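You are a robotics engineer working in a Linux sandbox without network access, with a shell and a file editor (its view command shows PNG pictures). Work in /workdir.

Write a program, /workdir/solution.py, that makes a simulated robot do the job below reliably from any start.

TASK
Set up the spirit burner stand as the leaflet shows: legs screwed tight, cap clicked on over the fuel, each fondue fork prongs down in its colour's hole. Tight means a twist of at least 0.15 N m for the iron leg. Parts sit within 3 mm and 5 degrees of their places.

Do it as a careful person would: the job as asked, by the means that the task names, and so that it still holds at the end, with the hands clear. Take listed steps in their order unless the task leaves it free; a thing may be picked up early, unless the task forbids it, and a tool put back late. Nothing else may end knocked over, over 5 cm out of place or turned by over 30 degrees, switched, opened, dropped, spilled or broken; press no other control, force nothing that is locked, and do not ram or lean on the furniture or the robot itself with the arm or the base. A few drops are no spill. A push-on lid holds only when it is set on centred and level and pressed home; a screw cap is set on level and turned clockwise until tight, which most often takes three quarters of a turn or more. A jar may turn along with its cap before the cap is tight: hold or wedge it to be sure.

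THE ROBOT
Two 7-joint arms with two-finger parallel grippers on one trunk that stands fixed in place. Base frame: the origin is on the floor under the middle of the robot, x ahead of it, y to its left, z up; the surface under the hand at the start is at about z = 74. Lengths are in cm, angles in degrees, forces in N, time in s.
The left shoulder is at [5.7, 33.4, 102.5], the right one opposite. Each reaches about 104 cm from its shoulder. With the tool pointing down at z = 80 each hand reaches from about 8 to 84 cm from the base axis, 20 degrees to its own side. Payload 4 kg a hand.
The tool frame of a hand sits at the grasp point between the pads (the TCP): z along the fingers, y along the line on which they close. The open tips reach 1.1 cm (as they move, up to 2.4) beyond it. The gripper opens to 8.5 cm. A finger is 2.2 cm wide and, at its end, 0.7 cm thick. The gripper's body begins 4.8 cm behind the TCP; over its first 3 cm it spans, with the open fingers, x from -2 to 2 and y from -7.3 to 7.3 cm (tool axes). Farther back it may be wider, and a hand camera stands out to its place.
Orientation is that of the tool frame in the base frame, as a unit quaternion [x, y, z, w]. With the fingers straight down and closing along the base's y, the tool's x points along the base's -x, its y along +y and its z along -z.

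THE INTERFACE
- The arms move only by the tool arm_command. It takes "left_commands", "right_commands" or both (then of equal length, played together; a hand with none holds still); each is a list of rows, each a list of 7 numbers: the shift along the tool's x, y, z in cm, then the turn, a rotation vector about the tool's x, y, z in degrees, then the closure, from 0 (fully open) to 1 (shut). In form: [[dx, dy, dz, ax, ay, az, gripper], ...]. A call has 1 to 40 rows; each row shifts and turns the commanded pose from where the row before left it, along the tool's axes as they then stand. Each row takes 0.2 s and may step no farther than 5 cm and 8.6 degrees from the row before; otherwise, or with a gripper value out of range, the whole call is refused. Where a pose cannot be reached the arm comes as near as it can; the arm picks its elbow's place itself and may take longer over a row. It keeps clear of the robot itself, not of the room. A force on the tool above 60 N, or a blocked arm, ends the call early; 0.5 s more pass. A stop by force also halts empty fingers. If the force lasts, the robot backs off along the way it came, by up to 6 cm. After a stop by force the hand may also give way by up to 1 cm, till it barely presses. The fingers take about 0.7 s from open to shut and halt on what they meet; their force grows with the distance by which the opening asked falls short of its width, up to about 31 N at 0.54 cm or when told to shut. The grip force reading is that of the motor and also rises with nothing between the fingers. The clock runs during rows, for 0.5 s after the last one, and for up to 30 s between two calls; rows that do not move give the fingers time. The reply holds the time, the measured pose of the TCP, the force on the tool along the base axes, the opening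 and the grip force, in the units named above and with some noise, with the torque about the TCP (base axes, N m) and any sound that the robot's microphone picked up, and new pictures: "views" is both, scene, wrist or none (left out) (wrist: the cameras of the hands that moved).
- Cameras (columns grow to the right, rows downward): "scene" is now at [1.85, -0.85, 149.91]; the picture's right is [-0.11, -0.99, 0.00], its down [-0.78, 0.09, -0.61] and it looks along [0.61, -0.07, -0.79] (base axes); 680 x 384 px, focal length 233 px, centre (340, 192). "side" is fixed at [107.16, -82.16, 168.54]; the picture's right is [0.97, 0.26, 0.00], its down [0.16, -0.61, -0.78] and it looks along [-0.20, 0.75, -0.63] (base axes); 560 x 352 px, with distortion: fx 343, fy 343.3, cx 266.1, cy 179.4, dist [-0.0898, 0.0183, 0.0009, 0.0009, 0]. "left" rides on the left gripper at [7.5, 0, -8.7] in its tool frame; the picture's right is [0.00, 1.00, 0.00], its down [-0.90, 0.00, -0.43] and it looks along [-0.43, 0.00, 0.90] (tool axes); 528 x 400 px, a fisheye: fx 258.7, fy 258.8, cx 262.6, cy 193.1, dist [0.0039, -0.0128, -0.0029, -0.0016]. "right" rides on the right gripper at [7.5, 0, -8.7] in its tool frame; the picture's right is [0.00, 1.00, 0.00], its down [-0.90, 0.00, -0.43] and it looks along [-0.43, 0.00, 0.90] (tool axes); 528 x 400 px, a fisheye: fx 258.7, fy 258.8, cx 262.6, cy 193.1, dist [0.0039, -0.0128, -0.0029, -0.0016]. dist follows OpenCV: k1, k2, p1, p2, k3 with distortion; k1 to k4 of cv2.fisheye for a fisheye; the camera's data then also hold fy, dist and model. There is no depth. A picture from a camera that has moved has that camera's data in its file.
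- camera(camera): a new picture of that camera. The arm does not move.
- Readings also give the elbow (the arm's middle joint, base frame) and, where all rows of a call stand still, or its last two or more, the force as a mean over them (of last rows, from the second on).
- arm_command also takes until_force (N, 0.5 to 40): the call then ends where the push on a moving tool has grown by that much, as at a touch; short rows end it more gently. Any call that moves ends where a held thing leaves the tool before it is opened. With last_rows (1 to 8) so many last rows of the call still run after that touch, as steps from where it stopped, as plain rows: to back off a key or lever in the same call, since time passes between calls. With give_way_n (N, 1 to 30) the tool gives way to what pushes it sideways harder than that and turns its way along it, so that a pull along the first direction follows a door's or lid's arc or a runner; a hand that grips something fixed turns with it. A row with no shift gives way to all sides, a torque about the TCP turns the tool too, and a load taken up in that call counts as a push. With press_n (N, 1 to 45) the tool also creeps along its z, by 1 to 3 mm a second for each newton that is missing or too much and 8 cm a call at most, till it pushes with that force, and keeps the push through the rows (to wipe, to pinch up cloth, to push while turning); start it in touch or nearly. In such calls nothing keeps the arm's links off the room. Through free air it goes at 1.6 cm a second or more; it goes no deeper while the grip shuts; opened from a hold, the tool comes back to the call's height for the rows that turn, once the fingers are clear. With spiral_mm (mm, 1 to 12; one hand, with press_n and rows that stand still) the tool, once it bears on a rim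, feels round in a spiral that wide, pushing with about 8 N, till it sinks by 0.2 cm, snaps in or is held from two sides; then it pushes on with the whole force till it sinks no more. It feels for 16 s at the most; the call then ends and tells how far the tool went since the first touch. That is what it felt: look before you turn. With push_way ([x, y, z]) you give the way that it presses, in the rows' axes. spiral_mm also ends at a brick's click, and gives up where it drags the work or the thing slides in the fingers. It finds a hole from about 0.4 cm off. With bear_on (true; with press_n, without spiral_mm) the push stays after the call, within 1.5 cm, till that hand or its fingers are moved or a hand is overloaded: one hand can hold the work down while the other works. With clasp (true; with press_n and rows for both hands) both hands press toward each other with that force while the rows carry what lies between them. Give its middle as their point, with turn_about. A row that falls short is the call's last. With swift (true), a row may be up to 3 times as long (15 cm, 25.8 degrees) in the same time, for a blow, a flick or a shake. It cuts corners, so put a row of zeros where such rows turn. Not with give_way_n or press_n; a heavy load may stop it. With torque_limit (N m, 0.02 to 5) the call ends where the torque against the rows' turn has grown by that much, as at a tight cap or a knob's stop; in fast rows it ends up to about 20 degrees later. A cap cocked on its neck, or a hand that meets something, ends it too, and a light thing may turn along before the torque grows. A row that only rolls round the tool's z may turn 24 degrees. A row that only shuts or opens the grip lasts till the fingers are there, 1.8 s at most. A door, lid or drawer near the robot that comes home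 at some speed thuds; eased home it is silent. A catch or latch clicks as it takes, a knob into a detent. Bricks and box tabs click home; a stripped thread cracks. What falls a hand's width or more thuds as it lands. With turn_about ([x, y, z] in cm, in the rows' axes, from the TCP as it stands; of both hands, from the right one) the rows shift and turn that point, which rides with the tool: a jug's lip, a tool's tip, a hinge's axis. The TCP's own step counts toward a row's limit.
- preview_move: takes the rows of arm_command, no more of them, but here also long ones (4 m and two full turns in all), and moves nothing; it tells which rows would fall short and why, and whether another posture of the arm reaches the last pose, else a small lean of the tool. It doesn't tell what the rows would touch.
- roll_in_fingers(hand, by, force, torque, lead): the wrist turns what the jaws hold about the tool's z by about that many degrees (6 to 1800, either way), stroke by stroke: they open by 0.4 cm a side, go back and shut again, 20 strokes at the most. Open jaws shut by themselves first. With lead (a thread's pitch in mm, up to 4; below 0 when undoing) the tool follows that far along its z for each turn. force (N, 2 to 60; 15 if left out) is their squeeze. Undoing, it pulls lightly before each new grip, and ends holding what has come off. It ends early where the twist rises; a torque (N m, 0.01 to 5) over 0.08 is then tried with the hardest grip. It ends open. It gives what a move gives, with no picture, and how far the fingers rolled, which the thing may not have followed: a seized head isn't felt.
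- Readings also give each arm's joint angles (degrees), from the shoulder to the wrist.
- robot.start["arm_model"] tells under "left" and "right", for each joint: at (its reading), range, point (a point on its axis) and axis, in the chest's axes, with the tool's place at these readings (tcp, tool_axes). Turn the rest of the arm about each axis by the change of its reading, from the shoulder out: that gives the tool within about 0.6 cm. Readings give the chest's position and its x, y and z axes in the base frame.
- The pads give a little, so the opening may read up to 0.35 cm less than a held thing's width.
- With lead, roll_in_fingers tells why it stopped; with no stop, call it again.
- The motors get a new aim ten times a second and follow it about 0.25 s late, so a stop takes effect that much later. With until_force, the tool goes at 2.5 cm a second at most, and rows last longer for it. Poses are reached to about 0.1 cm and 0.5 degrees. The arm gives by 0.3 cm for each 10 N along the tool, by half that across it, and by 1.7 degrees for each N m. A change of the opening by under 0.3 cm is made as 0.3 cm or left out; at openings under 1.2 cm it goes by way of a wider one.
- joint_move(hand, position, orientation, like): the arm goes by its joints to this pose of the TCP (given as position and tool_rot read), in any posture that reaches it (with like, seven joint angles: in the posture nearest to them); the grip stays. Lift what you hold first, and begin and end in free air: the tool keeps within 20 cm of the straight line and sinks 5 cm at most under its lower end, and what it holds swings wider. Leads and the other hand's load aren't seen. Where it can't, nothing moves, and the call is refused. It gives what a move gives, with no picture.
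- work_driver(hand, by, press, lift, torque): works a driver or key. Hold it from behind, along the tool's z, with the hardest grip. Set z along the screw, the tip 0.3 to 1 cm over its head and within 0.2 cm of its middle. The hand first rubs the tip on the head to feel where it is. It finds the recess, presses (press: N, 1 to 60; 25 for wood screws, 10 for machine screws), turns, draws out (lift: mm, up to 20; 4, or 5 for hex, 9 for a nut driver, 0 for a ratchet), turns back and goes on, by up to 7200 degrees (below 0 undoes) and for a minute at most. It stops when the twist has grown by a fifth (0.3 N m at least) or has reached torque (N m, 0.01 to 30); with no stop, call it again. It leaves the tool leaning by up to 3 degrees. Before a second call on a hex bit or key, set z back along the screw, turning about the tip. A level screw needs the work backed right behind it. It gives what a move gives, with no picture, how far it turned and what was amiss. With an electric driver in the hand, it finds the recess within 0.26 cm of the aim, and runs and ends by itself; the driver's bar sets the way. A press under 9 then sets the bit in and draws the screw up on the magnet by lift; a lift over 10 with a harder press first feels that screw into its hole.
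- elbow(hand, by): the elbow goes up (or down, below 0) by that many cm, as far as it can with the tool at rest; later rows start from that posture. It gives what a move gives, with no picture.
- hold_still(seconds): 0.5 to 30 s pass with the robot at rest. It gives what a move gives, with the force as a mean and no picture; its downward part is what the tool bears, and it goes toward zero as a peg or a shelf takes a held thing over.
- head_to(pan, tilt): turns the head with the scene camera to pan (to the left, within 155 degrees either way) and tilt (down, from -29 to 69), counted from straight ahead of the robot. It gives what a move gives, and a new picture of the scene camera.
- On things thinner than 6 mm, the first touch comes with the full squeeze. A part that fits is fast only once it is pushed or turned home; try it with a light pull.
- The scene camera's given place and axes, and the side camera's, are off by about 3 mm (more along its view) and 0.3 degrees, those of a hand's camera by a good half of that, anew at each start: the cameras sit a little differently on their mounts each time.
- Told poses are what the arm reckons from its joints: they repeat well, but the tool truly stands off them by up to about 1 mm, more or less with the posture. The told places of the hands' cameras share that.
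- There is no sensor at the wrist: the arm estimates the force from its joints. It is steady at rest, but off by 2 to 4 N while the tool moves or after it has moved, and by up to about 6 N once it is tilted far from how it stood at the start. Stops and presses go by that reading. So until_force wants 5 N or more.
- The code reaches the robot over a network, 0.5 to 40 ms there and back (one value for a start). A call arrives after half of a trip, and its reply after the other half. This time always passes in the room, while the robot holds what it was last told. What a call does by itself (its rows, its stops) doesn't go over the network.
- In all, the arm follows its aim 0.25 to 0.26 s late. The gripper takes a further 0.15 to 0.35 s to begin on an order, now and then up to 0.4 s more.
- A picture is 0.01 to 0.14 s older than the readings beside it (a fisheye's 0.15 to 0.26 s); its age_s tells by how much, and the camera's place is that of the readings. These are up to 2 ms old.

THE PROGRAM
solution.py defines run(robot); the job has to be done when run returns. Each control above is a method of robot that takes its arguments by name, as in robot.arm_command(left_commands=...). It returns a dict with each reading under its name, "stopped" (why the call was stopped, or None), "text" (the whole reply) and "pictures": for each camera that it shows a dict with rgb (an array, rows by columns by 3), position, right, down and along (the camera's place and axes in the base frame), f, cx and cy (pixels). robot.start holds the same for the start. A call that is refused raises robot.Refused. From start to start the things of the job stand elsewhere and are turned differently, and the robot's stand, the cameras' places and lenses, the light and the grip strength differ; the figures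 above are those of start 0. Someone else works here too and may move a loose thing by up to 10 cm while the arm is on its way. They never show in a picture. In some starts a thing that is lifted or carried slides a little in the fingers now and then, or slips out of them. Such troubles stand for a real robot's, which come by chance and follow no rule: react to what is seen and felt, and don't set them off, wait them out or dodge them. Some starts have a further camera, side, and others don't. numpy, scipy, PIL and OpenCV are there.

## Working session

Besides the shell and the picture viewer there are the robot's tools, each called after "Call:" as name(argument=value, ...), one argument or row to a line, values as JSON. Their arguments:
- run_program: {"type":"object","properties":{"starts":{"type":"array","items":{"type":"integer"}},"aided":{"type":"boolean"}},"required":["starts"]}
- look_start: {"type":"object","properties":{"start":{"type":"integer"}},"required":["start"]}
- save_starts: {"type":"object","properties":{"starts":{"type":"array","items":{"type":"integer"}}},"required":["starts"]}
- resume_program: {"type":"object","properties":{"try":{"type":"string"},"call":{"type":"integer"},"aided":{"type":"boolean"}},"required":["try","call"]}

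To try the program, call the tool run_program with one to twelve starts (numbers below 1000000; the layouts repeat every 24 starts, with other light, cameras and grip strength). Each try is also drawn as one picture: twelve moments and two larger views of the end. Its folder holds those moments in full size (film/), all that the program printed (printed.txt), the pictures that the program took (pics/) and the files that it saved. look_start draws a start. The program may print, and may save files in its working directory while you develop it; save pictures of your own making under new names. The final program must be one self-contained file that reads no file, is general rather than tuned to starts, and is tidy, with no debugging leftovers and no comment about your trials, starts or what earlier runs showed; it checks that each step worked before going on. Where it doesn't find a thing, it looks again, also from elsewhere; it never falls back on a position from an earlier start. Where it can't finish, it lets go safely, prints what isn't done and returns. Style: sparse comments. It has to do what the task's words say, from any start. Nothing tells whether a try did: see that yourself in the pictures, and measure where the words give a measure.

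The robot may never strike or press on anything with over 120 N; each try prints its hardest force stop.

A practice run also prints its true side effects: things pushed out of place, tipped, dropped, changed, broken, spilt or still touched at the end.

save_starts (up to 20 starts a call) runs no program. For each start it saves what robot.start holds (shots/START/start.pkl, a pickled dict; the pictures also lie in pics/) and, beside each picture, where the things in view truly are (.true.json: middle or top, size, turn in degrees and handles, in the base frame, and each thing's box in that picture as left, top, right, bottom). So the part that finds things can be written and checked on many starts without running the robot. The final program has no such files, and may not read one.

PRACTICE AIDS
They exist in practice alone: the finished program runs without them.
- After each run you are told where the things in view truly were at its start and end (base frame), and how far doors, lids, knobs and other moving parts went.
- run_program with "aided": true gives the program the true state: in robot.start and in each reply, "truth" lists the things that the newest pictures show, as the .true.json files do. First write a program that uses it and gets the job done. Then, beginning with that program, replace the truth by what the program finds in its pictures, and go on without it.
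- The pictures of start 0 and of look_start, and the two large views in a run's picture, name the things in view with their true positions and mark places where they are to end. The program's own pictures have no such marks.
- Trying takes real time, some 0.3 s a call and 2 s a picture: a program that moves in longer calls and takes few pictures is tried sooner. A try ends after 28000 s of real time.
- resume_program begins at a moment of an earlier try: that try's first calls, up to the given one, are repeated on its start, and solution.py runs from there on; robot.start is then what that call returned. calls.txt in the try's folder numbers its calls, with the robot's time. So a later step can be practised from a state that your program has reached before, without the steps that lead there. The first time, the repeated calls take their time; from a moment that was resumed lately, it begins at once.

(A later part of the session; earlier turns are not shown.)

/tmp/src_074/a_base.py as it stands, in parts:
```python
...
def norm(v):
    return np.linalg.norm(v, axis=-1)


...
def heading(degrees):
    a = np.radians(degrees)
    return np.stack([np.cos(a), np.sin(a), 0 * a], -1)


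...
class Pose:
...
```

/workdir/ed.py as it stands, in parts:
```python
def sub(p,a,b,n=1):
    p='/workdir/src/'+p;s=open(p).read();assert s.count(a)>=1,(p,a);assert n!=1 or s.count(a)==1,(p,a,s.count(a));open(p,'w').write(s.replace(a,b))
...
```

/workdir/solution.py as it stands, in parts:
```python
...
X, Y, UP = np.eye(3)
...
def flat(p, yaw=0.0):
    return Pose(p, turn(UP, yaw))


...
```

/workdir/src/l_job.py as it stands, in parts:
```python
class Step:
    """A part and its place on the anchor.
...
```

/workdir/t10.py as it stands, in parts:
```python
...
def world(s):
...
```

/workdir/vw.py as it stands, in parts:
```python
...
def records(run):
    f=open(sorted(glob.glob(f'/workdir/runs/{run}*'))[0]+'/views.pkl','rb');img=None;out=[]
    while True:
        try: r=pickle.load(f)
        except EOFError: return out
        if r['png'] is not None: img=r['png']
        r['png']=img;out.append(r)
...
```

```bash
cd /workdir && ls runs | tail -20 && grep -h "caquelon" runs/075_*/log.txt | head -80; cat t124.py; diff <(cat /tmp/src_074/*.py) <(cat src/*.py)
```

```text
074_start284
074_start285
074_start286
074_start287
074_start288
074_start289
074_start290
074_start291
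074_start292
074_start293
074_start294
074_start295
075_start1180
075_start1183
075_start1186
075_start1189
075_start1192
075_start1195
075_start1198
075_start1199
[22s c22] survey unsure: [('board', [60.0, 5.0]), ('burner cup', [55.0, -42.0]), ('fuel tin', [77.0, -41.0]), ('burner cap', [82.0, -27.0]), ('leg 1', [32.0, 9.0]), ('leg 2', [58.0, 36.0]), ('leg 3', [78.0, 14.0]), ('pot ring', [43.0, 36.0]), ('caquelon', [76.0, 38.0]), ('red fork', [56.0, -18.0]), ('yellow fork', [56.0, -22.0]), ('green fork', [57.0, -26.0]), ('blue fork', [58.0, -31.0])] missing: []
[82s c66]   locate caquelon True 0.91/205 at [75.9  37.62 80.  ] by [ 0.05 -0.17 -0.  ] 2.1deg
[1063s c527] grasp caquelon left cost 2.9 tilt 0 to [59.54 -0.25 85.5 ]
[1071s c532]   locate caquelon True 0.86/152 at [75.83 37.62 80.  ] by [-0.07  0.   -0.  ] 0.2deg
[1075s c535]   locate caquelon True 0.76/135 at [75.73 37.47 80.  ] by [-0.11 -0.15 -0.  ] 0.6deg
[1078s c538]   locate caquelon True 0.68/116 at [75.74 37.49 80.  ] by [ 0.02  0.01 -0.  ] 0.1deg
[1086s c546]     fit caquelon hand 0.57/98 [-0.1  -0.05 -0.03] 0.7deg
[1086s c546]     fit caquelon hand 0.81/104 [-0.25 -0.16  0.01] 3.0deg
[1093s c550]     fit caquelon hand 0.66/103 [-0.01  0.01 -0.03] 0.2deg
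[1093s c550]     fit caquelon hand 0.75/107 [ 0.01  0.01 -0.03] 0.9deg
[1093s c550]     fit caquelon hand 0.74/107 [-0.01  0.03  0.74] 1.0deg
[1093s c550]     fit caquelon hand 0.69/107 [-0.01  0.02  1.53] 5.8deg
[1093s c550]     fit caquelon hand 0.24/119 [-0.39  0.59  1.11] 8.1deg
[1093s c550]     fit caquelon hand 0.75/107 [ 0.02  0.   -0.81] 1.0deg
[1093s c550]     fit caquelon hand 0.43/102 [-0.12 -0.25 -0.38] 5.5deg
[1096s c553]     fit caquelon hand 0.69/104 [ 0.01 -0.    0.  ] 0.1deg
[1096s c553]     fit caquelon hand 0.68/104 [-0.01  0.01 -0.02] 0.5deg
[1096s c553]     fit caquelon hand 0.71/104 [-0.03  0.03  0.74] 0.9deg
[1096s c553]     fit caquelon hand 0.68/103 [0.1  0.13 1.26] 2.4deg
[1096s c553]     fit caquelon hand 0.08/109 [ 0.11 -0.15  1.06] 15.5deg
[1096s c553]     fit caquelon hand 0.63/103 [ 0.12 -0.02 -0.65] 2.4deg
[1096s c553]     fit caquelon hand 0.33/93 [-0.02 -0.21 -0.05] 5.9deg
[1102s c559]   LOWERED caquelon 0.00 off [-0.04  0.02] F [ 3.7  2.2 -2.6]
[1106s c563]   locate caquelon True 0.77/139 at [59.49 -0.37 91.5 ] by [-0.08  0.01  0.  ] 0.8deg
[1106s c563] DONE caquelon [ 0.02  0.08 11.5 ] -130.8 lean 0.0
[1106s c563] grasp caquelon left cost 1.0 tilt 0 to [59.49 -0.37 85.5 ]
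[1124s c579]   locate caquelon True 0.77/138 at [59.49 -0.77 91.5 ] by [-0.11 -0.34 -0.  ] 2.0deg
[1124s c579] DONE caquelon [-0.32  0.15 11.5 ] -132.0 lean 0.0
[1124s c579] grasp caquelon left cost 1.0 tilt 0 to [59.49 -0.77 85.5 ]
[1142s c596]   locate caquelon True 0.58/138 at [59.5  -0.69 91.5 ] by [-0.09 -0.27 -0.  ] 4.3deg
[1142s c596] DONE caquelon [-0.26  0.12 11.5 ] -134.3 lean 0.0
[1142s c596] grasp caquelon left cost 1.0 tilt 0 to [59.5  -0.69 85.5 ]
[1161s c613]   locate caquelon True 0.62/136 at [59.42 -0.59 91.5 ] by [-0.17 -0.19 -0.  ] 1.9deg
[1161s c613] DONE caquelon [-0.17  0.19 11.5 ] -128.1 lean 0.0
[1169s c617]   locate caquelon True 0.83/205 at [59.52 -0.58 91.5 ] by [-0.08 -0.21 -0.  ] 1.8deg
[1169s c617] DONE caquelon [-0.2   0.11 11.5 ] -128.2 lean 0.0
[1169s c617]   locate caquelon True 0.83/205 at [59.52 -0.58 91.5 ] by [-0.08 -0.21 -0.  ] 1.8deg
[1169s c617] DONE caquelon [-0.2   0.11 11.5 ] -128.2 lean 0.0
[1169s c617]   locate caquelon True 0.83/205 at [59.52 -0.58 91.5 ] by [-0.08 -0.21 -0.  ] 1.8deg
[1169s c617] DONE caquelon [-0.2   0.11 11.5 ] -128.2 lean 0.0
[22s c21] survey unsure: [('board', [84.0, -9.0]), ('burner cup', [53.0, 9.0]), ('fuel tin', [47.0, 13.0]), ('burner cap', [51.0, 22.0]), ('leg 1', [55.0, -22.0]), ('leg 2', [69.0, -32.0]), ('leg 3', [59.0, -10.0]), ('pot ring', [66.0, -47.0]), ('caquelon', [48.0, -50.0]), ('red fork', [76.0, 8.0]), ('yellow fork', [76.0, 12.0]), ('green fork', [77.0, 17.0]), ('blue fork', [78.0, 21.0])] missing: []
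[33s c28]   locate caquelon True 0.92/205 at [ 48.21 -50.79  80.  ] by [ 0.12 -0.46 -0.  ] 1.2deg
[1114s c573] grasp caquelon right cost 3.3 tilt 0 to [65.54 -8.45 85.5 ]
[1120s c577]   locate caquelon True 0.83/152 at [ 48.29 -50.72  80.  ] by [0.08 0.07 0.  ] 0.6deg
[1123s c580]   locate caquelon True 0.81/137 at [ 48.28 -50.75  80.  ] by [-0.01 -0.03  0.  ] 0.1deg
[1127s c583]   locate caquelon True 0.83/121 at [ 48.13 -50.9   80.  ] by [-0.15 -0.15 -0.  ] 0.9deg
[1134s c591]     fit caquelon hand 0.78/100 [ 0.07 -0.05 -0.07] 0.4deg
[1134s c591]     fit caquelon hand 0.78/99 [0.09 0.18 0.06] 3.3deg
[1142s c596]     fit caquelon hand 0.91/101 [-0.    0.   -0.02] 0.1deg
[1145s c599]     fit caquelon hand 0.93/101 [ 0.  0. -0.] 0.0deg
[1152s c605]   LOWERED caquelon -0.03 off [0.02 0.05] F [ 2.1 -0.1 -0.5]
[1156s c609]   locate caquelon True 0.93/138 at [65.41 -8.56 91.5 ] by [ 0.04  0.01 -0.  ] 0.6deg
[1156s c609] DONE caquelon [ 0.04  0.01 11.5 ] -130.6 lean 0.0
[1156s c609] grasp caquelon right cost 1.3 tilt 0 to [65.41 -8.56 85.5 ]
[1174s c626]   locate caquelon True 0.94/139 at [65.31 -8.49 91.5 ] by [-0.07  0.06 -0.  ] 0.2deg
[1174s c626] DONE caquelon [-0.08  0.05 11.5 ] -130.2 lean 0.0
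[1174s c626] grasp caquelon right cost 1.2 tilt 0 to [65.31 -8.49 85.5 ]
[1192s c643]   locate caquelon True 0.94/139 at [65.39 -8.42 91.5 ] by [ 0.01  0.18 -0.  ] 0.7deg
[1192s c643] DONE caquelon [-0.03  0.17 11.5 ] -129.3 lean 0.0
[1209s c652]   locate caquelon True 0.95/205 at [65.52 -8.42 91.5 ] by [-0.14  0.17  0.  ] 0.7deg
[1209s c652] DONE caquelon [-0.17  0.14 11.5 ] -129.3 lean 0.0
[1209s c652]   locate caquelon True 0.94/205 at [65.52 -8.42 91.5 ] by [-0.14  0.17  0.  ] 0.7deg
[1209s c652] DONE caquelon [-0.17  0.14 11.5 ] -129.3 lean 0.0
[1209s c652]   locate caquelon True 0.95/205 at [65.52 -8.42 91.5 ] by [-0.14  0.17  0.  ] 0.7deg
[1209s c652] DONE caquelon [-0.17  0.14 11.5 ] -129.3 lean 0.0
[19s c20] survey unsure: [('board', [50.0, 3.0]), ('burner cup', [72.0, -27.0]), ('fuel tin', [80.0, -23.0]), ('burner cap', [62.0, -42.0]), ('leg 1', [72.0, 22.0]), ('leg 2', [54.0, 35.0]), ('leg 3', [73.0, 6.0]), ('pot ring', [58.0, 48.0]), ('caquelon', [81.0, 40.0]), ('red fork', [48.0, -18.0]), ('yellow fork', [48.0, -22.0]), ('green fork', [49.0, -26.0]), ('blue fork', [49.0, -30.0])] missing: []
[85s c64]   locate caquelon True 0.97/205 at [80.63 38.97 80.  ] by [-0.15 -0.61 -0.  ] 3.5deg
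[1062s c526] grasp caquelon left cost 3.6 tilt 0 to [51.91  6.75 85.5 ]
[1076s c532]   locate caquelon True 0.96/160 at [80.61 38.99 80.  ] by [-0.02  0.02 -0.  ] 0.1deg
[1080s c535]   locate caquelon True 0.94/141 at [80.62 38.98 80.  ] by [ 0.01 -0.01 -0.  ] 0.1deg
[1083s c538]   locate caquelon True 0.92/130 at [80.61 38.95 80.  ] by [-0.01 -0.02 -0.  ] 0.0deg
[1090s c546]     fit caquelon hand 0.88/106 [-0.15 -0.01  0.  ] 0.1deg
[1098s c551]     fit caquelon hand 0.81/106 [ 0.   -0.01 -0.01] 0.1deg
[1098s c551]     fit caquelon hand 0.84/106 [ 0.   -0.01  0.01] 0.4deg
[1100s c554]     fit caquelon hand 0.84/106 [ 0.01  0.   -0.  ] 0.1deg
[1100s c554]     fit caquelon hand 0.85/106 [0.   0.   0.02] 0.2deg
[1106s c560]   LOWERED caquelon -0.02 off [-0.01 -0.  ] F [ 0.  -0.4 -1. ]
[1110s c564]   locate caquelon True 0.89/146 at [51.76  6.92 91.5 ] by [-0.04  0.06 -0.  ] 0.3deg
[1110s c564] DONE caquelon [-0.04 -0.06 11.5 ] -130.3 lean 0.0
[1110s c564] grasp caquelon left cost 0.9 tilt 0 to [51.76  6.92 85.5 ]
from vw import *
rows=[]
for d in sorted(glob.glob('runs/*/views.pkl')):
    run=d.split('/')[1];R=records(run)
    for i,r in enumerate(R):
        if r['name']=='caquelon' and r['kind']=='locate' and r['pose'][0][2]>85 and r['pose'][1][2,2]>0.999:
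            prev=[q for q in R[:i] if q['name']=='caquelon']
            if not prev or prev[-1]['kind']!='fit': continue
            h=prev[-1];T=Pose(*h['tool']);P=Pose(*h['pose']);F=Pose(*r['pose']);B=Pose(*r['world']['board'])
            rings=[q for q in R[:i] if q['name']=='pot ring' and q['kind']=='fit'];G=Pose(*rings[-1]['pose']) if rings else B
            out=unit((T.p-P.p)*[1,1,0]);side=np.cross(UP,out);fr=np.c_[out,side]
            tilt=np.degrees(P.z@fr)
            later=[Pose(*q['pose']).p-Pose(*q['world']['board']).p for q in R[i+1:] if q['name']=='caquelon' and q['kind']=='locate']
            tr=[np.nan]*4
            if norm((F.p-B.p)[:2])>0.7: continue
            if r['truth']:
                t={x['name']:x for x in r['truth']}
                if 'small caquelon' in t and 'fondue board' in t:
                    p=np.array(t['small caquelon']['centre'])-3.49*heading(t['small caquelon']['yaw']);b=np.array(t['fondue board']['centre'])-3.76*heading(t['fondue board']['yaw'])
                    tr=np.r_[(p-b)@fr,((F.p-B.p)-(p-b))@np.c_[unit((Pose(*r['cam']).p-F.p)*[1,1,0]),np.cross(UP,unit((Pose(*r['cam']).p-F.p)*[1,1,0]))]]
            rows.append(np.r_[(F.p-B.p)@fr,tr,(G.p-B.p)@fr,tilt,between(T.z,-UP),(later[-1]@fr if later else [np.nan]*2),r['score']])
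A=np.array(rows);np.set_printoptions(precision=2,suppress=True,linewidth=150)
print(len(A),np.isfinite(A[:,2]).sum());print('own(out,side) true(out,side) err(cam) ring(out,side) tilt(out,side) tooltilt later(out,side) score');print(np.nanmean(A,0));print(np.nanstd(A,0));print(A[np.argsort(-np.nan_to_num(np.hypot(A[:,2],A[:,3])))[:10]])
G=A[np.isfinite(A).all(1)];print(np.corrcoef(G.T)[2:4]);print('later err',(G[:,11:13]-G[:,2:4]).std(0),'first err',(G[:,0:2]-G[:,2:4]).std(0),(G[:,0:2]-G[:,2:4]).mean(0))
2471a2472,2475
>     @property
>     def off(self):
>         return self.pose.inverse() @ self.part.pose
> 
2474c2478
<         part, off = self.part, self.pose.inverse() @ self.part.pose
---
>         part, off = self.part, self.off
2494c2498
<                       Step(world.pot, world.ring, flat(0.82 * UP), 4.5, 0.8, 0.4),
---
>                       Step(world.pot, world.ring, flat(1.0 * UP), 4.3, 0.62, 0.25),
2622a2627,2628
>         if part is world.pot:
>             self.centre(step)
2736a2743,2754
> 
>     def centre(self, step):
>         """While the caquelon stands well off its place in the ring, takes it by its rim and slides it there."""
>         while (norm(step.off.p[:2]) > 0.19 or abs(step.off.yaw) > 3) and step.regrips < 3:
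>             plan = self.chooser.regrip(step.part)
>             if not plan:
>                 return
>             step.regrips += 1
>             self.handler.take(step.part, plan)
>             plan.arm.settle(step.pose @ plan.grip)
>             self.handler.let_go(plan.arm)
>             self.verify(step, plan.arm.look())
```

```bash
cd /workdir && cat > t130.py <<'EOF'
from vw import *
np.set_printoptions(precision=2,suppress=True,linewidth=150)
for d in sorted(glob.glob('runs/075_*/views.pkl')):
    run=d.split('/')[1];R=records(run)
    print(run)
    last=None
    for i,r in enumerate(R):
        if r['name']=='caquelon' and r['kind']=='locate' and r['pose'][0][2]>85:
            F=Pose(*r['pose']);B=Pose(*r['world']['board'])
            t={x['name']:x for x in (r['truth'] or [])}
            if 'small caquelon' in t and 'fondue board' in t:
                p=np.array(t['small caquelon']['centre'])[:3]-3.49*heading(t['small caquelon']['yaw']);b=np.array(t['fondue board']['centre'])[:3]-3.76*heading(t['fondue board']['yaw'])
                rg=[v for k,v in t.items() if 'ring' in k]
                g=(np.array(rg[0]['centre'])[:2]-b[:2]) if rg else None
                key=tuple(np.round((F.p-B.p)[:2],2))
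                if key==last: continue
                last=key
                print('  own',(F.p-B.p)[:2],'true',(p-b)[:2],'|%.2f|'%norm((p-b)[:2]),'ring',g,'yaw %.1f'%((t['small caquelon']['yaw']-t['fondue board']['yaw']-230+180)%360-180),'own yaw %.1f'%((F.yaw-B.yaw-230+180)%360-180),'score %.2f'%r['score'], 'board err',(B.p-b)[:2])
EOF
python t130.py; sed -n '/^class Step/,/^class Job/p' src/l_job.py
```

```text
075_start1180
  own [-0.08  0.01] true [0.08 0.09] |0.12| ring [0.11 0.04] yaw -2.0 own yaw -0.8 score 0.77 board err [ 0.18 -0.14]
  own [-0.11 -0.34] true [ 0.12 -0.26] |0.29| ring [ 0.11 -0.06] yaw -3.0 own yaw -2.0 score 0.77 board err [ 0.21 -0.19]
  own [-0.09 -0.27] true [ 0.02 -0.26] |0.26| ring [ 0.01 -0.06] yaw -3.0 own yaw -4.3 score 0.58 board err [ 0.2  -0.17]
  own [-0.17 -0.19] true [-0.05 -0.21] |0.22| ring [ 0.01 -0.06] yaw 2.0 own yaw 1.9 score 0.62 board err [ 0.2  -0.17]
  own [-0.08 -0.21] true [-0.05 -0.21] |0.22| ring [ 0.01 -0.06] yaw 2.0 own yaw 1.8 score 0.83 board err [ 0.21 -0.13]
075_start1183
  own [0.04 0.01] true [-0.06 -0.07] |0.09| ring [-0.01 -0.02] yaw -1.0 own yaw -0.6 score 0.93 board err [-0.14  0.02]
  own [-0.07  0.06] true [-0.2   0.08] |0.21| ring [-0.01 -0.02] yaw 0.0 own yaw -0.2 score 0.94 board err [-0.14  0.03]
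  own [0.01 0.18] true [-0.04  0.23] |0.23| ring [-0.01 -0.02] yaw 1.0 own yaw 0.7 score 0.94 board err [-0.13 -0.01]
  own [-0.14  0.17] true [-0.04  0.23] |0.23| ring [-0.01 -0.02] yaw 1.0 own yaw 0.7 score 0.95 board err [ 0.15 -0.01]
075_start1186
  own [-0.04  0.06] true [-0.03  0.23] |0.23| ring [0.05 0.02] yaw 0.0 own yaw -0.3 score 0.89 board err [-0.05  0.18]
  own [-0.13  0.08] true [-0.07  0.26] |0.27| ring [0.05 0.12] yaw 1.0 own yaw 0.6 score 0.87 board err [-0.02  0.19]
  own [-0.07  0.07] true [-0.07  0.26] |0.27| ring [-0.05  0.12] yaw 1.0 own yaw 0.6 score 0.91 board err [-0.03  0.2 ]
  own [-0.11  0.14] true [-0.07  0.26] |0.27| ring [-0.05  0.12] yaw 1.0 own yaw 0.5 score 0.90 board err [0.03 0.16]
075_start1189
  own [-0.   0.1] true [0.11 0.03] |0.11| ring [-0.04  0.05] yaw 1.0 own yaw 0.0 score 0.84 board err [0.14 0.09]
  own [-0.17  0.16] true [-0.13  0.09] |0.16| ring [-0.04  0.05] yaw 2.0 own yaw 1.4 score 0.92 board err [0.11 0.06]
  own [-0.16  0.01] true [-0.13 -0.11] |0.17| ring [-0.04  0.05] yaw 2.0 own yaw 1.3 score 0.93 board err [0.09 0.07]
  own [-0.13 -0.07] true [-0.13 -0.11] |0.17| ring [-0.04  0.05] yaw 2.0 own yaw 1.2 score 0.88 board err [0.12 0.17]
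  own [-0.12 -0.07] true [-0.13 -0.11] |0.17| ring [-0.04  0.05] yaw 2.0 own yaw 1.2 score 0.88 board err [0.12 0.17]
075_start1192
  own [-0.03 -0.02] true [-0.05 -0.02] |0.05| ring [ 0.04 -0.07] yaw -1.0 own yaw -1.4 score 0.84 board err [-0.05 -0.03]
  own [0.03 0.15] true [0.01 0.13] |0.13| ring [ 0.04 -0.07] yaw 0.0 own yaw -0.2 score 0.92 board err [ 0.01 -0.04]
  own [-0.05  0.1 ] true [-0.09  0.03] |0.09| ring [ 0.04 -0.07] yaw 0.0 own yaw -0.3 score 0.95 board err [ 0.01 -0.03]
  own [0.03 0.13] true [-0.09  0.03] |0.09| ring [ 0.04 -0.07] yaw 0.0 own yaw 0.1 score 0.97 board err [-0.07 -0.02]
075_start1195
  own [-0.06  0.09] true [-0.16 -0.05] |0.16| ring [-0.08 -0.03] yaw -1.0 own yaw -0.4 score 0.92 board err [-0.26 -0.12]
  own [-0.17 -0.1 ] true [-0.32 -0.24] |0.40| ring [-0.08 -0.03] yaw 0.0 own yaw -0.2 score 0.92 board err [-0.25 -0.12]
  own [-0.24  0.05] true [-0.26 -0.05] |0.26| ring [ 0.02 -0.03] yaw -1.0 own yaw -0.8 score 0.90 board err [-0.17 -0.1 ]
  own [-0.18 -0.09] true [-0.18 -0.24] |0.30| ring [ 0.02 -0.03] yaw 1.0 own yaw 0.9 score 0.94 board err [-0.18 -0.14]
  own [-0.18 -0.2 ] true [-0.18 -0.24] |0.30| ring [ 0.02 -0.03] yaw 1.0 own yaw 0.9 score 0.88 board err [-0.13 -0.06]
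  own [-0.18 -0.21] true [-0.18 -0.24] |0.30| ring [ 0.02 -0.03] yaw 1.0 own yaw 0.9 score 0.88 board err [-0.13 -0.06]
075_start1198
  own [-0.03  0.1 ] true [-0.04  0.13] |0.13| ring [-0.07 -0.04] yaw -3.0 own yaw -2.5 score 0.89 board err [ 0.05 -0.02]
  own [0.08 0.18] true [0.1  0.15] |0.18| ring [-0.07 -0.04] yaw 1.0 own yaw 0.9 score 0.88 board err [ 0.06 -0.05]
  own [0.07 0.17] true [0.14 0.09] |0.17| ring [-0.07 -0.04] yaw 0.0 own yaw 0.4 score 0.88 board err [ 0.04 -0.06]
  own [0.09 0.15] true [0.14 0.09] |0.17| ring [-0.07 -0.04] yaw 0.0 own yaw 0.6 score 0.82 board err [ 0.   -0.02]
075_start1199
  own [ 0.18 -0.05] true [ 0.06 -0.04] |0.07| ring [0.   0.05] yaw 0.0 own yaw 0.1 score 0.90 board err [-0.07 -0.  ]
  own [ 0.03 -0.02] true [-0.04 -0.04] |0.06| ring [0.   0.05] yaw 0.0 own yaw -0.7 score 0.90 board err [-0.08 -0.06]
  own [ 0.02 -0.07] true [-0.04 -0.14] |0.14| ring [0.   0.05] yaw 0.0 own yaw -0.5 score 0.88 board err [-0.09 -0.07]
  own [-0.07 -0.1 ] true [-0.04 -0.14] |0.14| ring [0.   0.05] yaw 0.0 own yaw -0.5 score 0.95 board err [-0.   -0.03]
class Step:
    """A part and its place on the anchor.

    It is lowered from rise, can first meet something at entry and is in when under leeway, all above that place.
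    """

    def __init__(self, part, anchor, place, rise, entry, leeway, finish=None):
        self.part, self.anchor, self.place, self.finish = part, anchor, place, finish
        self.rise, self.entry, self.leeway = rise, entry, leeway
        self.finished, self.regrips = False, 0

    @property
    def pose(self):
        return self.anchor.pose @ self.place

    def goal(self):
        poses = self.part.places(self.pose)
        # Seen along their row, the forks hide each other.
        hidden = [isinstance(self.part, Fork) and abs(wrap(pose.yaw - self.anchor.pose.yaw - 90, 180)) < 20
                  for pose in poses]
        return Goal(poses, self.rise, isinstance(self.part, Leg), 2.0 * np.array(hidden))

    @property
    def off(self):
        return self.pose.inverse() @ self.part.pose

    def is_met(self, extra_height=0.0):
        """Whether the part, as last seen, is in its place."""
        part, off = self.part, self.off
        return (norm(off.p[:2]) < part.tolerance and -part.tolerance - 0.1 < off.p[2] < part.tolerance + extra_height
                and between(off.z, UP) < 10 and abs(wrap(off.yaw, part.symmetry)) < 4.5)


class Job:
```

```bash
cd /workdir && cp -r src /tmp/src_075 && cp /tmp/src_074/l_job.py src/l_job.py && python - <<'EOF'
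from ed import *
sub('l_job.py',"Step(world.pot, world.ring, flat(0.82 * UP), 4.5, 0.8, 0.4)","Step(world.pot, world.ring, flat(1.0 * UP), 4.3, 0.62, 0.25)")
EOF
diff <(cat /tmp/src_074/*.py) <(cat src/*.py); cat src/*.py > solution.py; md5sum solution.py; grep -n "tolerance" src/*.py; sed -n '/^class Job/,$p' src/l_job.py
```

```text
2494c2494
<                       Step(world.pot, world.ring, flat(0.82 * UP), 4.5, 0.8, 0.4),
---
>                       Step(world.pot, world.ring, flat(1.0 * UP), 4.3, 0.62, 0.25),
0052754a0db7178fd525aa01ca4e69db  solution.py
src/e_parts.py:148:    symmetry, play, tolerance = 0.1, 1.6, 0.4
src/e_parts.py:452:    width, gape, play, tolerance = 1.1, 3.0, 1.1, 2.5
src/l_job.py:28:        return (norm(off.p[:2]) < part.tolerance and -part.tolerance - 0.1 < off.p[2] < part.tolerance + extra_height
class Job:
    def __init__(self, robot):
        self.link, self.world = Link(robot), World()
        self.arms = left, right = [Arm(hand, self.link, self.world) for hand in HANDS]
        left.other, right.other = right, left
        self.sight, self.chooser = Sight(self.world, self.arms), Chooser(self.world, self.arms)
        self.finder = Finder(self.link, self.world, self.arms, self.sight, self.chooser)
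        self.handler = Handler(self.world, self.sight, self.chooser)
        world, board = self.world, self.world.board
        self.steps = [Step(world.cup, board, flat(2 * UP), 9, 0.7, 0.4),
                      Step(world.tin, world.cup, flat(0.4 * UP), 9, 2.0, 1.1),
                      Step(world.cap, world.cup, flat(1.4 * UP), 9, 1.8, 0.4, self.click),
                      *(Step(leg, board, flat(stud), 5.5, 0.8, 0.58, self.screw)
                        for leg, stud in zip(world.legs, Board.studs)),
                      Step(world.ring, board, flat(10.5 * UP), 4.5, 0.9, 0.45),
                      Step(world.pot, world.ring, flat(1.0 * UP), 4.3, 0.62, 0.25),
                      *(Step(fork, board, flat(Board.holes[fork.colour] - 5 * UP), 8, 5, 2.0, self.prop)
                        for fork in world.forks)]

    def run(self):
        tasks = [("look over the table", self.begin),
                 *((f"fit the {step.part.name}", lambda step=step: self.fit(step)) for step in self.steps),
                 ("check the stand", self.review)]
        for number, (name, task) in enumerate(tasks):
            if not self.insist(task):
                print("Not done:", "; ".join(name for name, _ in tasks[number:]))
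                break
        self.insist(self.stand_clear)

    def insist(self, task, attempts=14):
        for _ in range(attempts):
            try:
                task()
                return True
            except Exception as trouble:
                print(f"{self.link.readings['clock']:.0f} s: {trouble}")
                self.recover()
        return False

    def recover(self):
        for arm in self.arms:
            try:
                if arm.load and not arm.load.fast:
                    self.handler.put_aside(arm)
                elif not arm.is_parked:
                    arm.release(min(arm.opening + 1.5, 8.5))
                    arm.line(arm.pose.back(5), 1.5, until_force=12)
            except Exception as trouble:
                print(trouble)

    def stand_clear(self):
        for arm in self.arms:
            arm.park()

    def begin(self):
        for arm in self.arms:
            if not arm.is_parked:
                arm.line(Pose(at_height(arm.pose.p, 107), arm.pose.R))
                arm.look()
        view = self.finder.head_view()
        for arm in self.arms:
            arm.look()
        self.sight.find_table(view)
        self.finder.find_leaflet()

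    def fetch_board(self):
        """Slides the board nearer if a hand could not turn a leg on every stud."""
        world, chooser = self.world, self.chooser
        for _ in range(8):
            self.finder.find(world.board)
            if chooser.stretch(world.board.pose) < 72.2 or all(leg.home for leg in world.legs):
                return
            shift, in_the_way = chooser.board_shift()
            if not in_the_way:
                self.handler.drag(chooser.drag(shift))
                continue
            part = in_the_way[0]
            plan = chooser.staging(part, part.laid, False, keep_out=chooser.board_sweep(shift))
            if not plan:
                raise Failed(f"the {part.name} cannot be moved out of the board's way")
            self.handler.move(part, plan)
        raise Failed("the board does not come within reach")

    def way_to(self, step):
        """A transfer that takes the part to its place, after moving it to where that can be done."""
        part, chooser = step.part, self.chooser
        for _ in range(7):
            self.finder.find(part)
            goal, is_fork = step.goal(), isinstance(part, Fork)
            lies = not is_fork and part.pose.z[2] < 0.7
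            plan = None if lies else chooser.transfer(part, goal, True)
            if plan:
                return plan
            plan = chooser.staging(part, part.laid if is_fork else part.stood, lies, goal)
            plan = plan or lies and chooser.staging(part, part.laid, False)
            if plan:
                self.handler.move(part, plan)
            elif not self.make_room(part, step.pose.p):
                break
        part.sure = False
        raise Failed(f"no way is found to bring the {part.name} to its place")

    def make_room(self, part, place):
        """Moves away the loose part that is nearest to this one or to its place; tells whether it could."""
        def gap(points):
            return np.minimum(norm((points - part.centre)[..., :2]), norm((points - place)[..., :2])).min(-1) - 13

        loose = [other for other in self.world.known([part]) if isinstance(other, Part) and other.home is None]
        for other in sorted(loose, key=lambda other: gap(other.pose @ other.skin)):
            plan = gap(other.pose @ other.skin) < 0 and self.chooser.staging(other, other.laid, False, keep_out=gap)
            if plan:
                self.handler.move(other, plan)
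                return True
        return False

    def fit(self, step):
        part, world, handler = step.part, self.world, self.handler
        self.finder.refresh()
        self.fetch_board()
        if part is world.pot:
            step.place = flat(step.place.p, world.board.pose.yaw + 230 - world.ring.pose.yaw)
        part.hints += [step.pose] * step.finished
        self.finder.find(part)
        if (step.finished or not isinstance(part, (Cap, Leg))) and step.is_met():
            return self.fasten(step)
        step.finished, on_stud = False, isinstance(part, Leg) and step.is_met(step.leeway)
        plan = self.way_to(step)
        arm, step.place = plan.arm, step.anchor.pose.inverse() @ plan.goal
        if on_stud:
            handler.take(part, plan)
        else:
            handler.pick(part, plan)
            self.check_hold(arm.load)
            arm.travel(plan.above_goal, plan.way)
            self.link.sounds.clear()
            self.insert(arm, step)
        if step.finish:
            step.finish(arm)
        step.finished = True
        handler.let_go(arm)
        if isinstance(part, Fork):
            self.straighten(step)
        else:
            self.verify(step, arm.look())

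    def check_hold(self, load):
        if isinstance(load.part, Leg) and load.slide > 1.1:
            raise Failed(f"the {load.part.name} has slid too far to be screwed in")

    def insert(self, arm, step):
        part, handler = step.part, self.handler
        for beyond in (0, 0, 0.2, -0.2):
            self.aim(arm, step)
            height = handler.lower(arm, step.pose + beyond * unit(np.cross(arm.pose.R[:, 1], UP)), step.entry)
            if isinstance(part, Leg):
                # The top of the stud may have pushed it up in the fingers.
                handler.check_load(arm, arm.look())
                height = max(height, part.pose.p[2] - step.pose.p[2])
            if -0.5 < height < step.leeway:
                return
            if 0 < height < step.entry + 0.5 and not isinstance(part, Fork):
                handler.feel(arm)
                # A leg is not drawn back: if it has caught the thread, it would lift the board.
                if isinstance(part, Leg) or part.pose.p[2] - step.pose.p[2] < step.leeway:
                    return
            arm.line(arm.pose + (step.pose.p[2] + step.rise - part.pose.p[2]) * UP)
        raise Failed(f"the {part.name} does not go into its place")

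    def aim(self, arm, step):
        """Measures the held part and its place, from above it and again from close over it."""
        world, part, anchor, views = self.world, step.part, step.anchor, []
        for height in (None, step.entry + 1.0):
            if height is not None:
                self.handler.bring_to(arm, step.pose + height * UP)
            view = arm.look()
            self.handler.check_load(arm, view)
            self.check_hold(arm.load)
            for solid in part.solids:
                view.hide(part.pose @ solid.skin())
            views.append(view)
            if not self.follow_board(views, [part]):
                world.board.sure = False
                if not self.sight.locate(world.board, view):
                    raise Failed("the board is not where it was")
                views = [view]
            if anchor is not world.board:
                expected = world.board.pose @ anchor.home
                fit = self.sight.fit(anchor, views, expected, [0.06, 0.06, 0, 0, 0, 0], (2.5, 2), skip=[part])
                anchor.pose = fit.pose if fit.score > 0.5 else anchor.pose

    def follow_board(self, views, skip=()):
        """Corrects the board's pose, which should not have changed much; false if it is plainly not there."""
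        board = self.world.board
        fit = self.sight.fit(board, views, board.pose, [0.3, 0.3, 0, 0, 0, 1], (10, *NARROW), skip=skip)
        if fit.score > 0.5:
            self.world.put(board, fit.pose)
        return fit.score > 0.5 or fit.count < 40

    def fasten(self, step):
        """From now on the part goes along with the board."""
        part = step.part
        part.pose = part.pose if isinstance(part, (Pot, Fork)) else step.pose
        part.home = self.world.board.pose.inverse() @ part.pose

    def verify(self, step, view=None):
        """Checks by sight that the part has stayed in its place; returns the view that shows it."""
        part, used = step.part, []
        for _ in range(4):
            part.pose, part.home = step.pose, None
            if view is None:
                arm, joints = self.chooser.viewpoint(part, used)
                if arm is None:
                    break
                view = self.finder.view_from(arm, joints)
            if self.follow_board([view]):
                part.pose = step.pose
                if self.sight.locate(part, view, 0) and step.is_met():
                    self.fasten(step)
                    return view
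            used.append(view.pose.p)
            view = None
        part.sure = self.world.board.sure = False
        raise Failed(f"the {part.name} is not seen in its place")

    def review(self):
        """Looks at the parts that stand loose and rights them, in rounds, as righting one may disturb another."""
        view = None
        for step in self.steps * 3:
            if step.part.home is None:
                view = self.fit(step)
            elif isinstance(step.part, (Pot, Fork)):
                view = self.verify(step, view)
                if isinstance(step.part, Fork) and step.part.lean > 4.5:
                    view = self.straighten(step)

    def click(self, arm):
        for force in (32, 42):
            if "snap" not in " ".join(self.link.sounds):
                arm.rows(np.zeros((8, 6)), press_n=force)
        if "snap" not in " ".join(self.link.sounds):
            raise Failed("the cap does not click")
        arm.line(arm.pose + 0.05 * UP)

    def screw(self, arm):
        """Turns the leg till it is tight; between bouts the fingers go back to the middle of its collar."""
        arm.load.fast, height = True, self.world.board.pose.p[2] + Board.studs[0, 2] + Leg.collar + 1.5
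        for bout in range(5):
            text = arm.call("roll_in_fingers", hand=arm.hand, by=1800, force=25, torque=0.22, lead=0.8)["text"]
            slip = re.search(r"at about ([\d.]+) N m", text)
            if "rose to the torque" in text or bout > 1 and slip and float(slip[1]) > 0.165:
                return
            if arm.opening < Leg.width / 4:
                arm.load.part.dropped()
                raise Failed("the leg has come off its stud")
            if abs(arm.pose.p[2] - height) > 0.4:
                arm.grip(Leg.width + 0.8)
                arm.line(Pose(at_height(arm.pose.p, height), arm.pose.R), 0.5, until_force=9)
        raise Failed("the leg does not get tight")

    def prop(self, arm):
        """Brings the fork's points to the side of the hole on which it leans, so that it stays upright."""
        fork, pads = arm.load.part.pose, arm.load.in_tool.inverse() @ (1.7 * UP)
        aside = 0.046 * pads[2] * unit(np.cross(arm.pose.R[:, 1], UP))
        for shift in (0.4 * UP, aside + 0.4 * UP, aside + 0.05 * UP):
            self.handler.bring_to(arm, fork + shift)

    def straighten(self, step):
        """Measures the fork's lean and, while that is too much, takes it by its handle and props it anew."""
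        fork, handler = step.part, self.handler
        self.verify(step)
        while fork.lean > 4.3 and step.regrips < 4:
            plan = self.chooser.regrip(fork)
            if not plan:
                return
            step.regrips += 1
            handler.take(fork, plan)
            handler.lower(plan.arm, step.pose, 0.1)
            self.prop(plan.arm)
            handler.let_go(plan.arm)
            self.verify(step)
```

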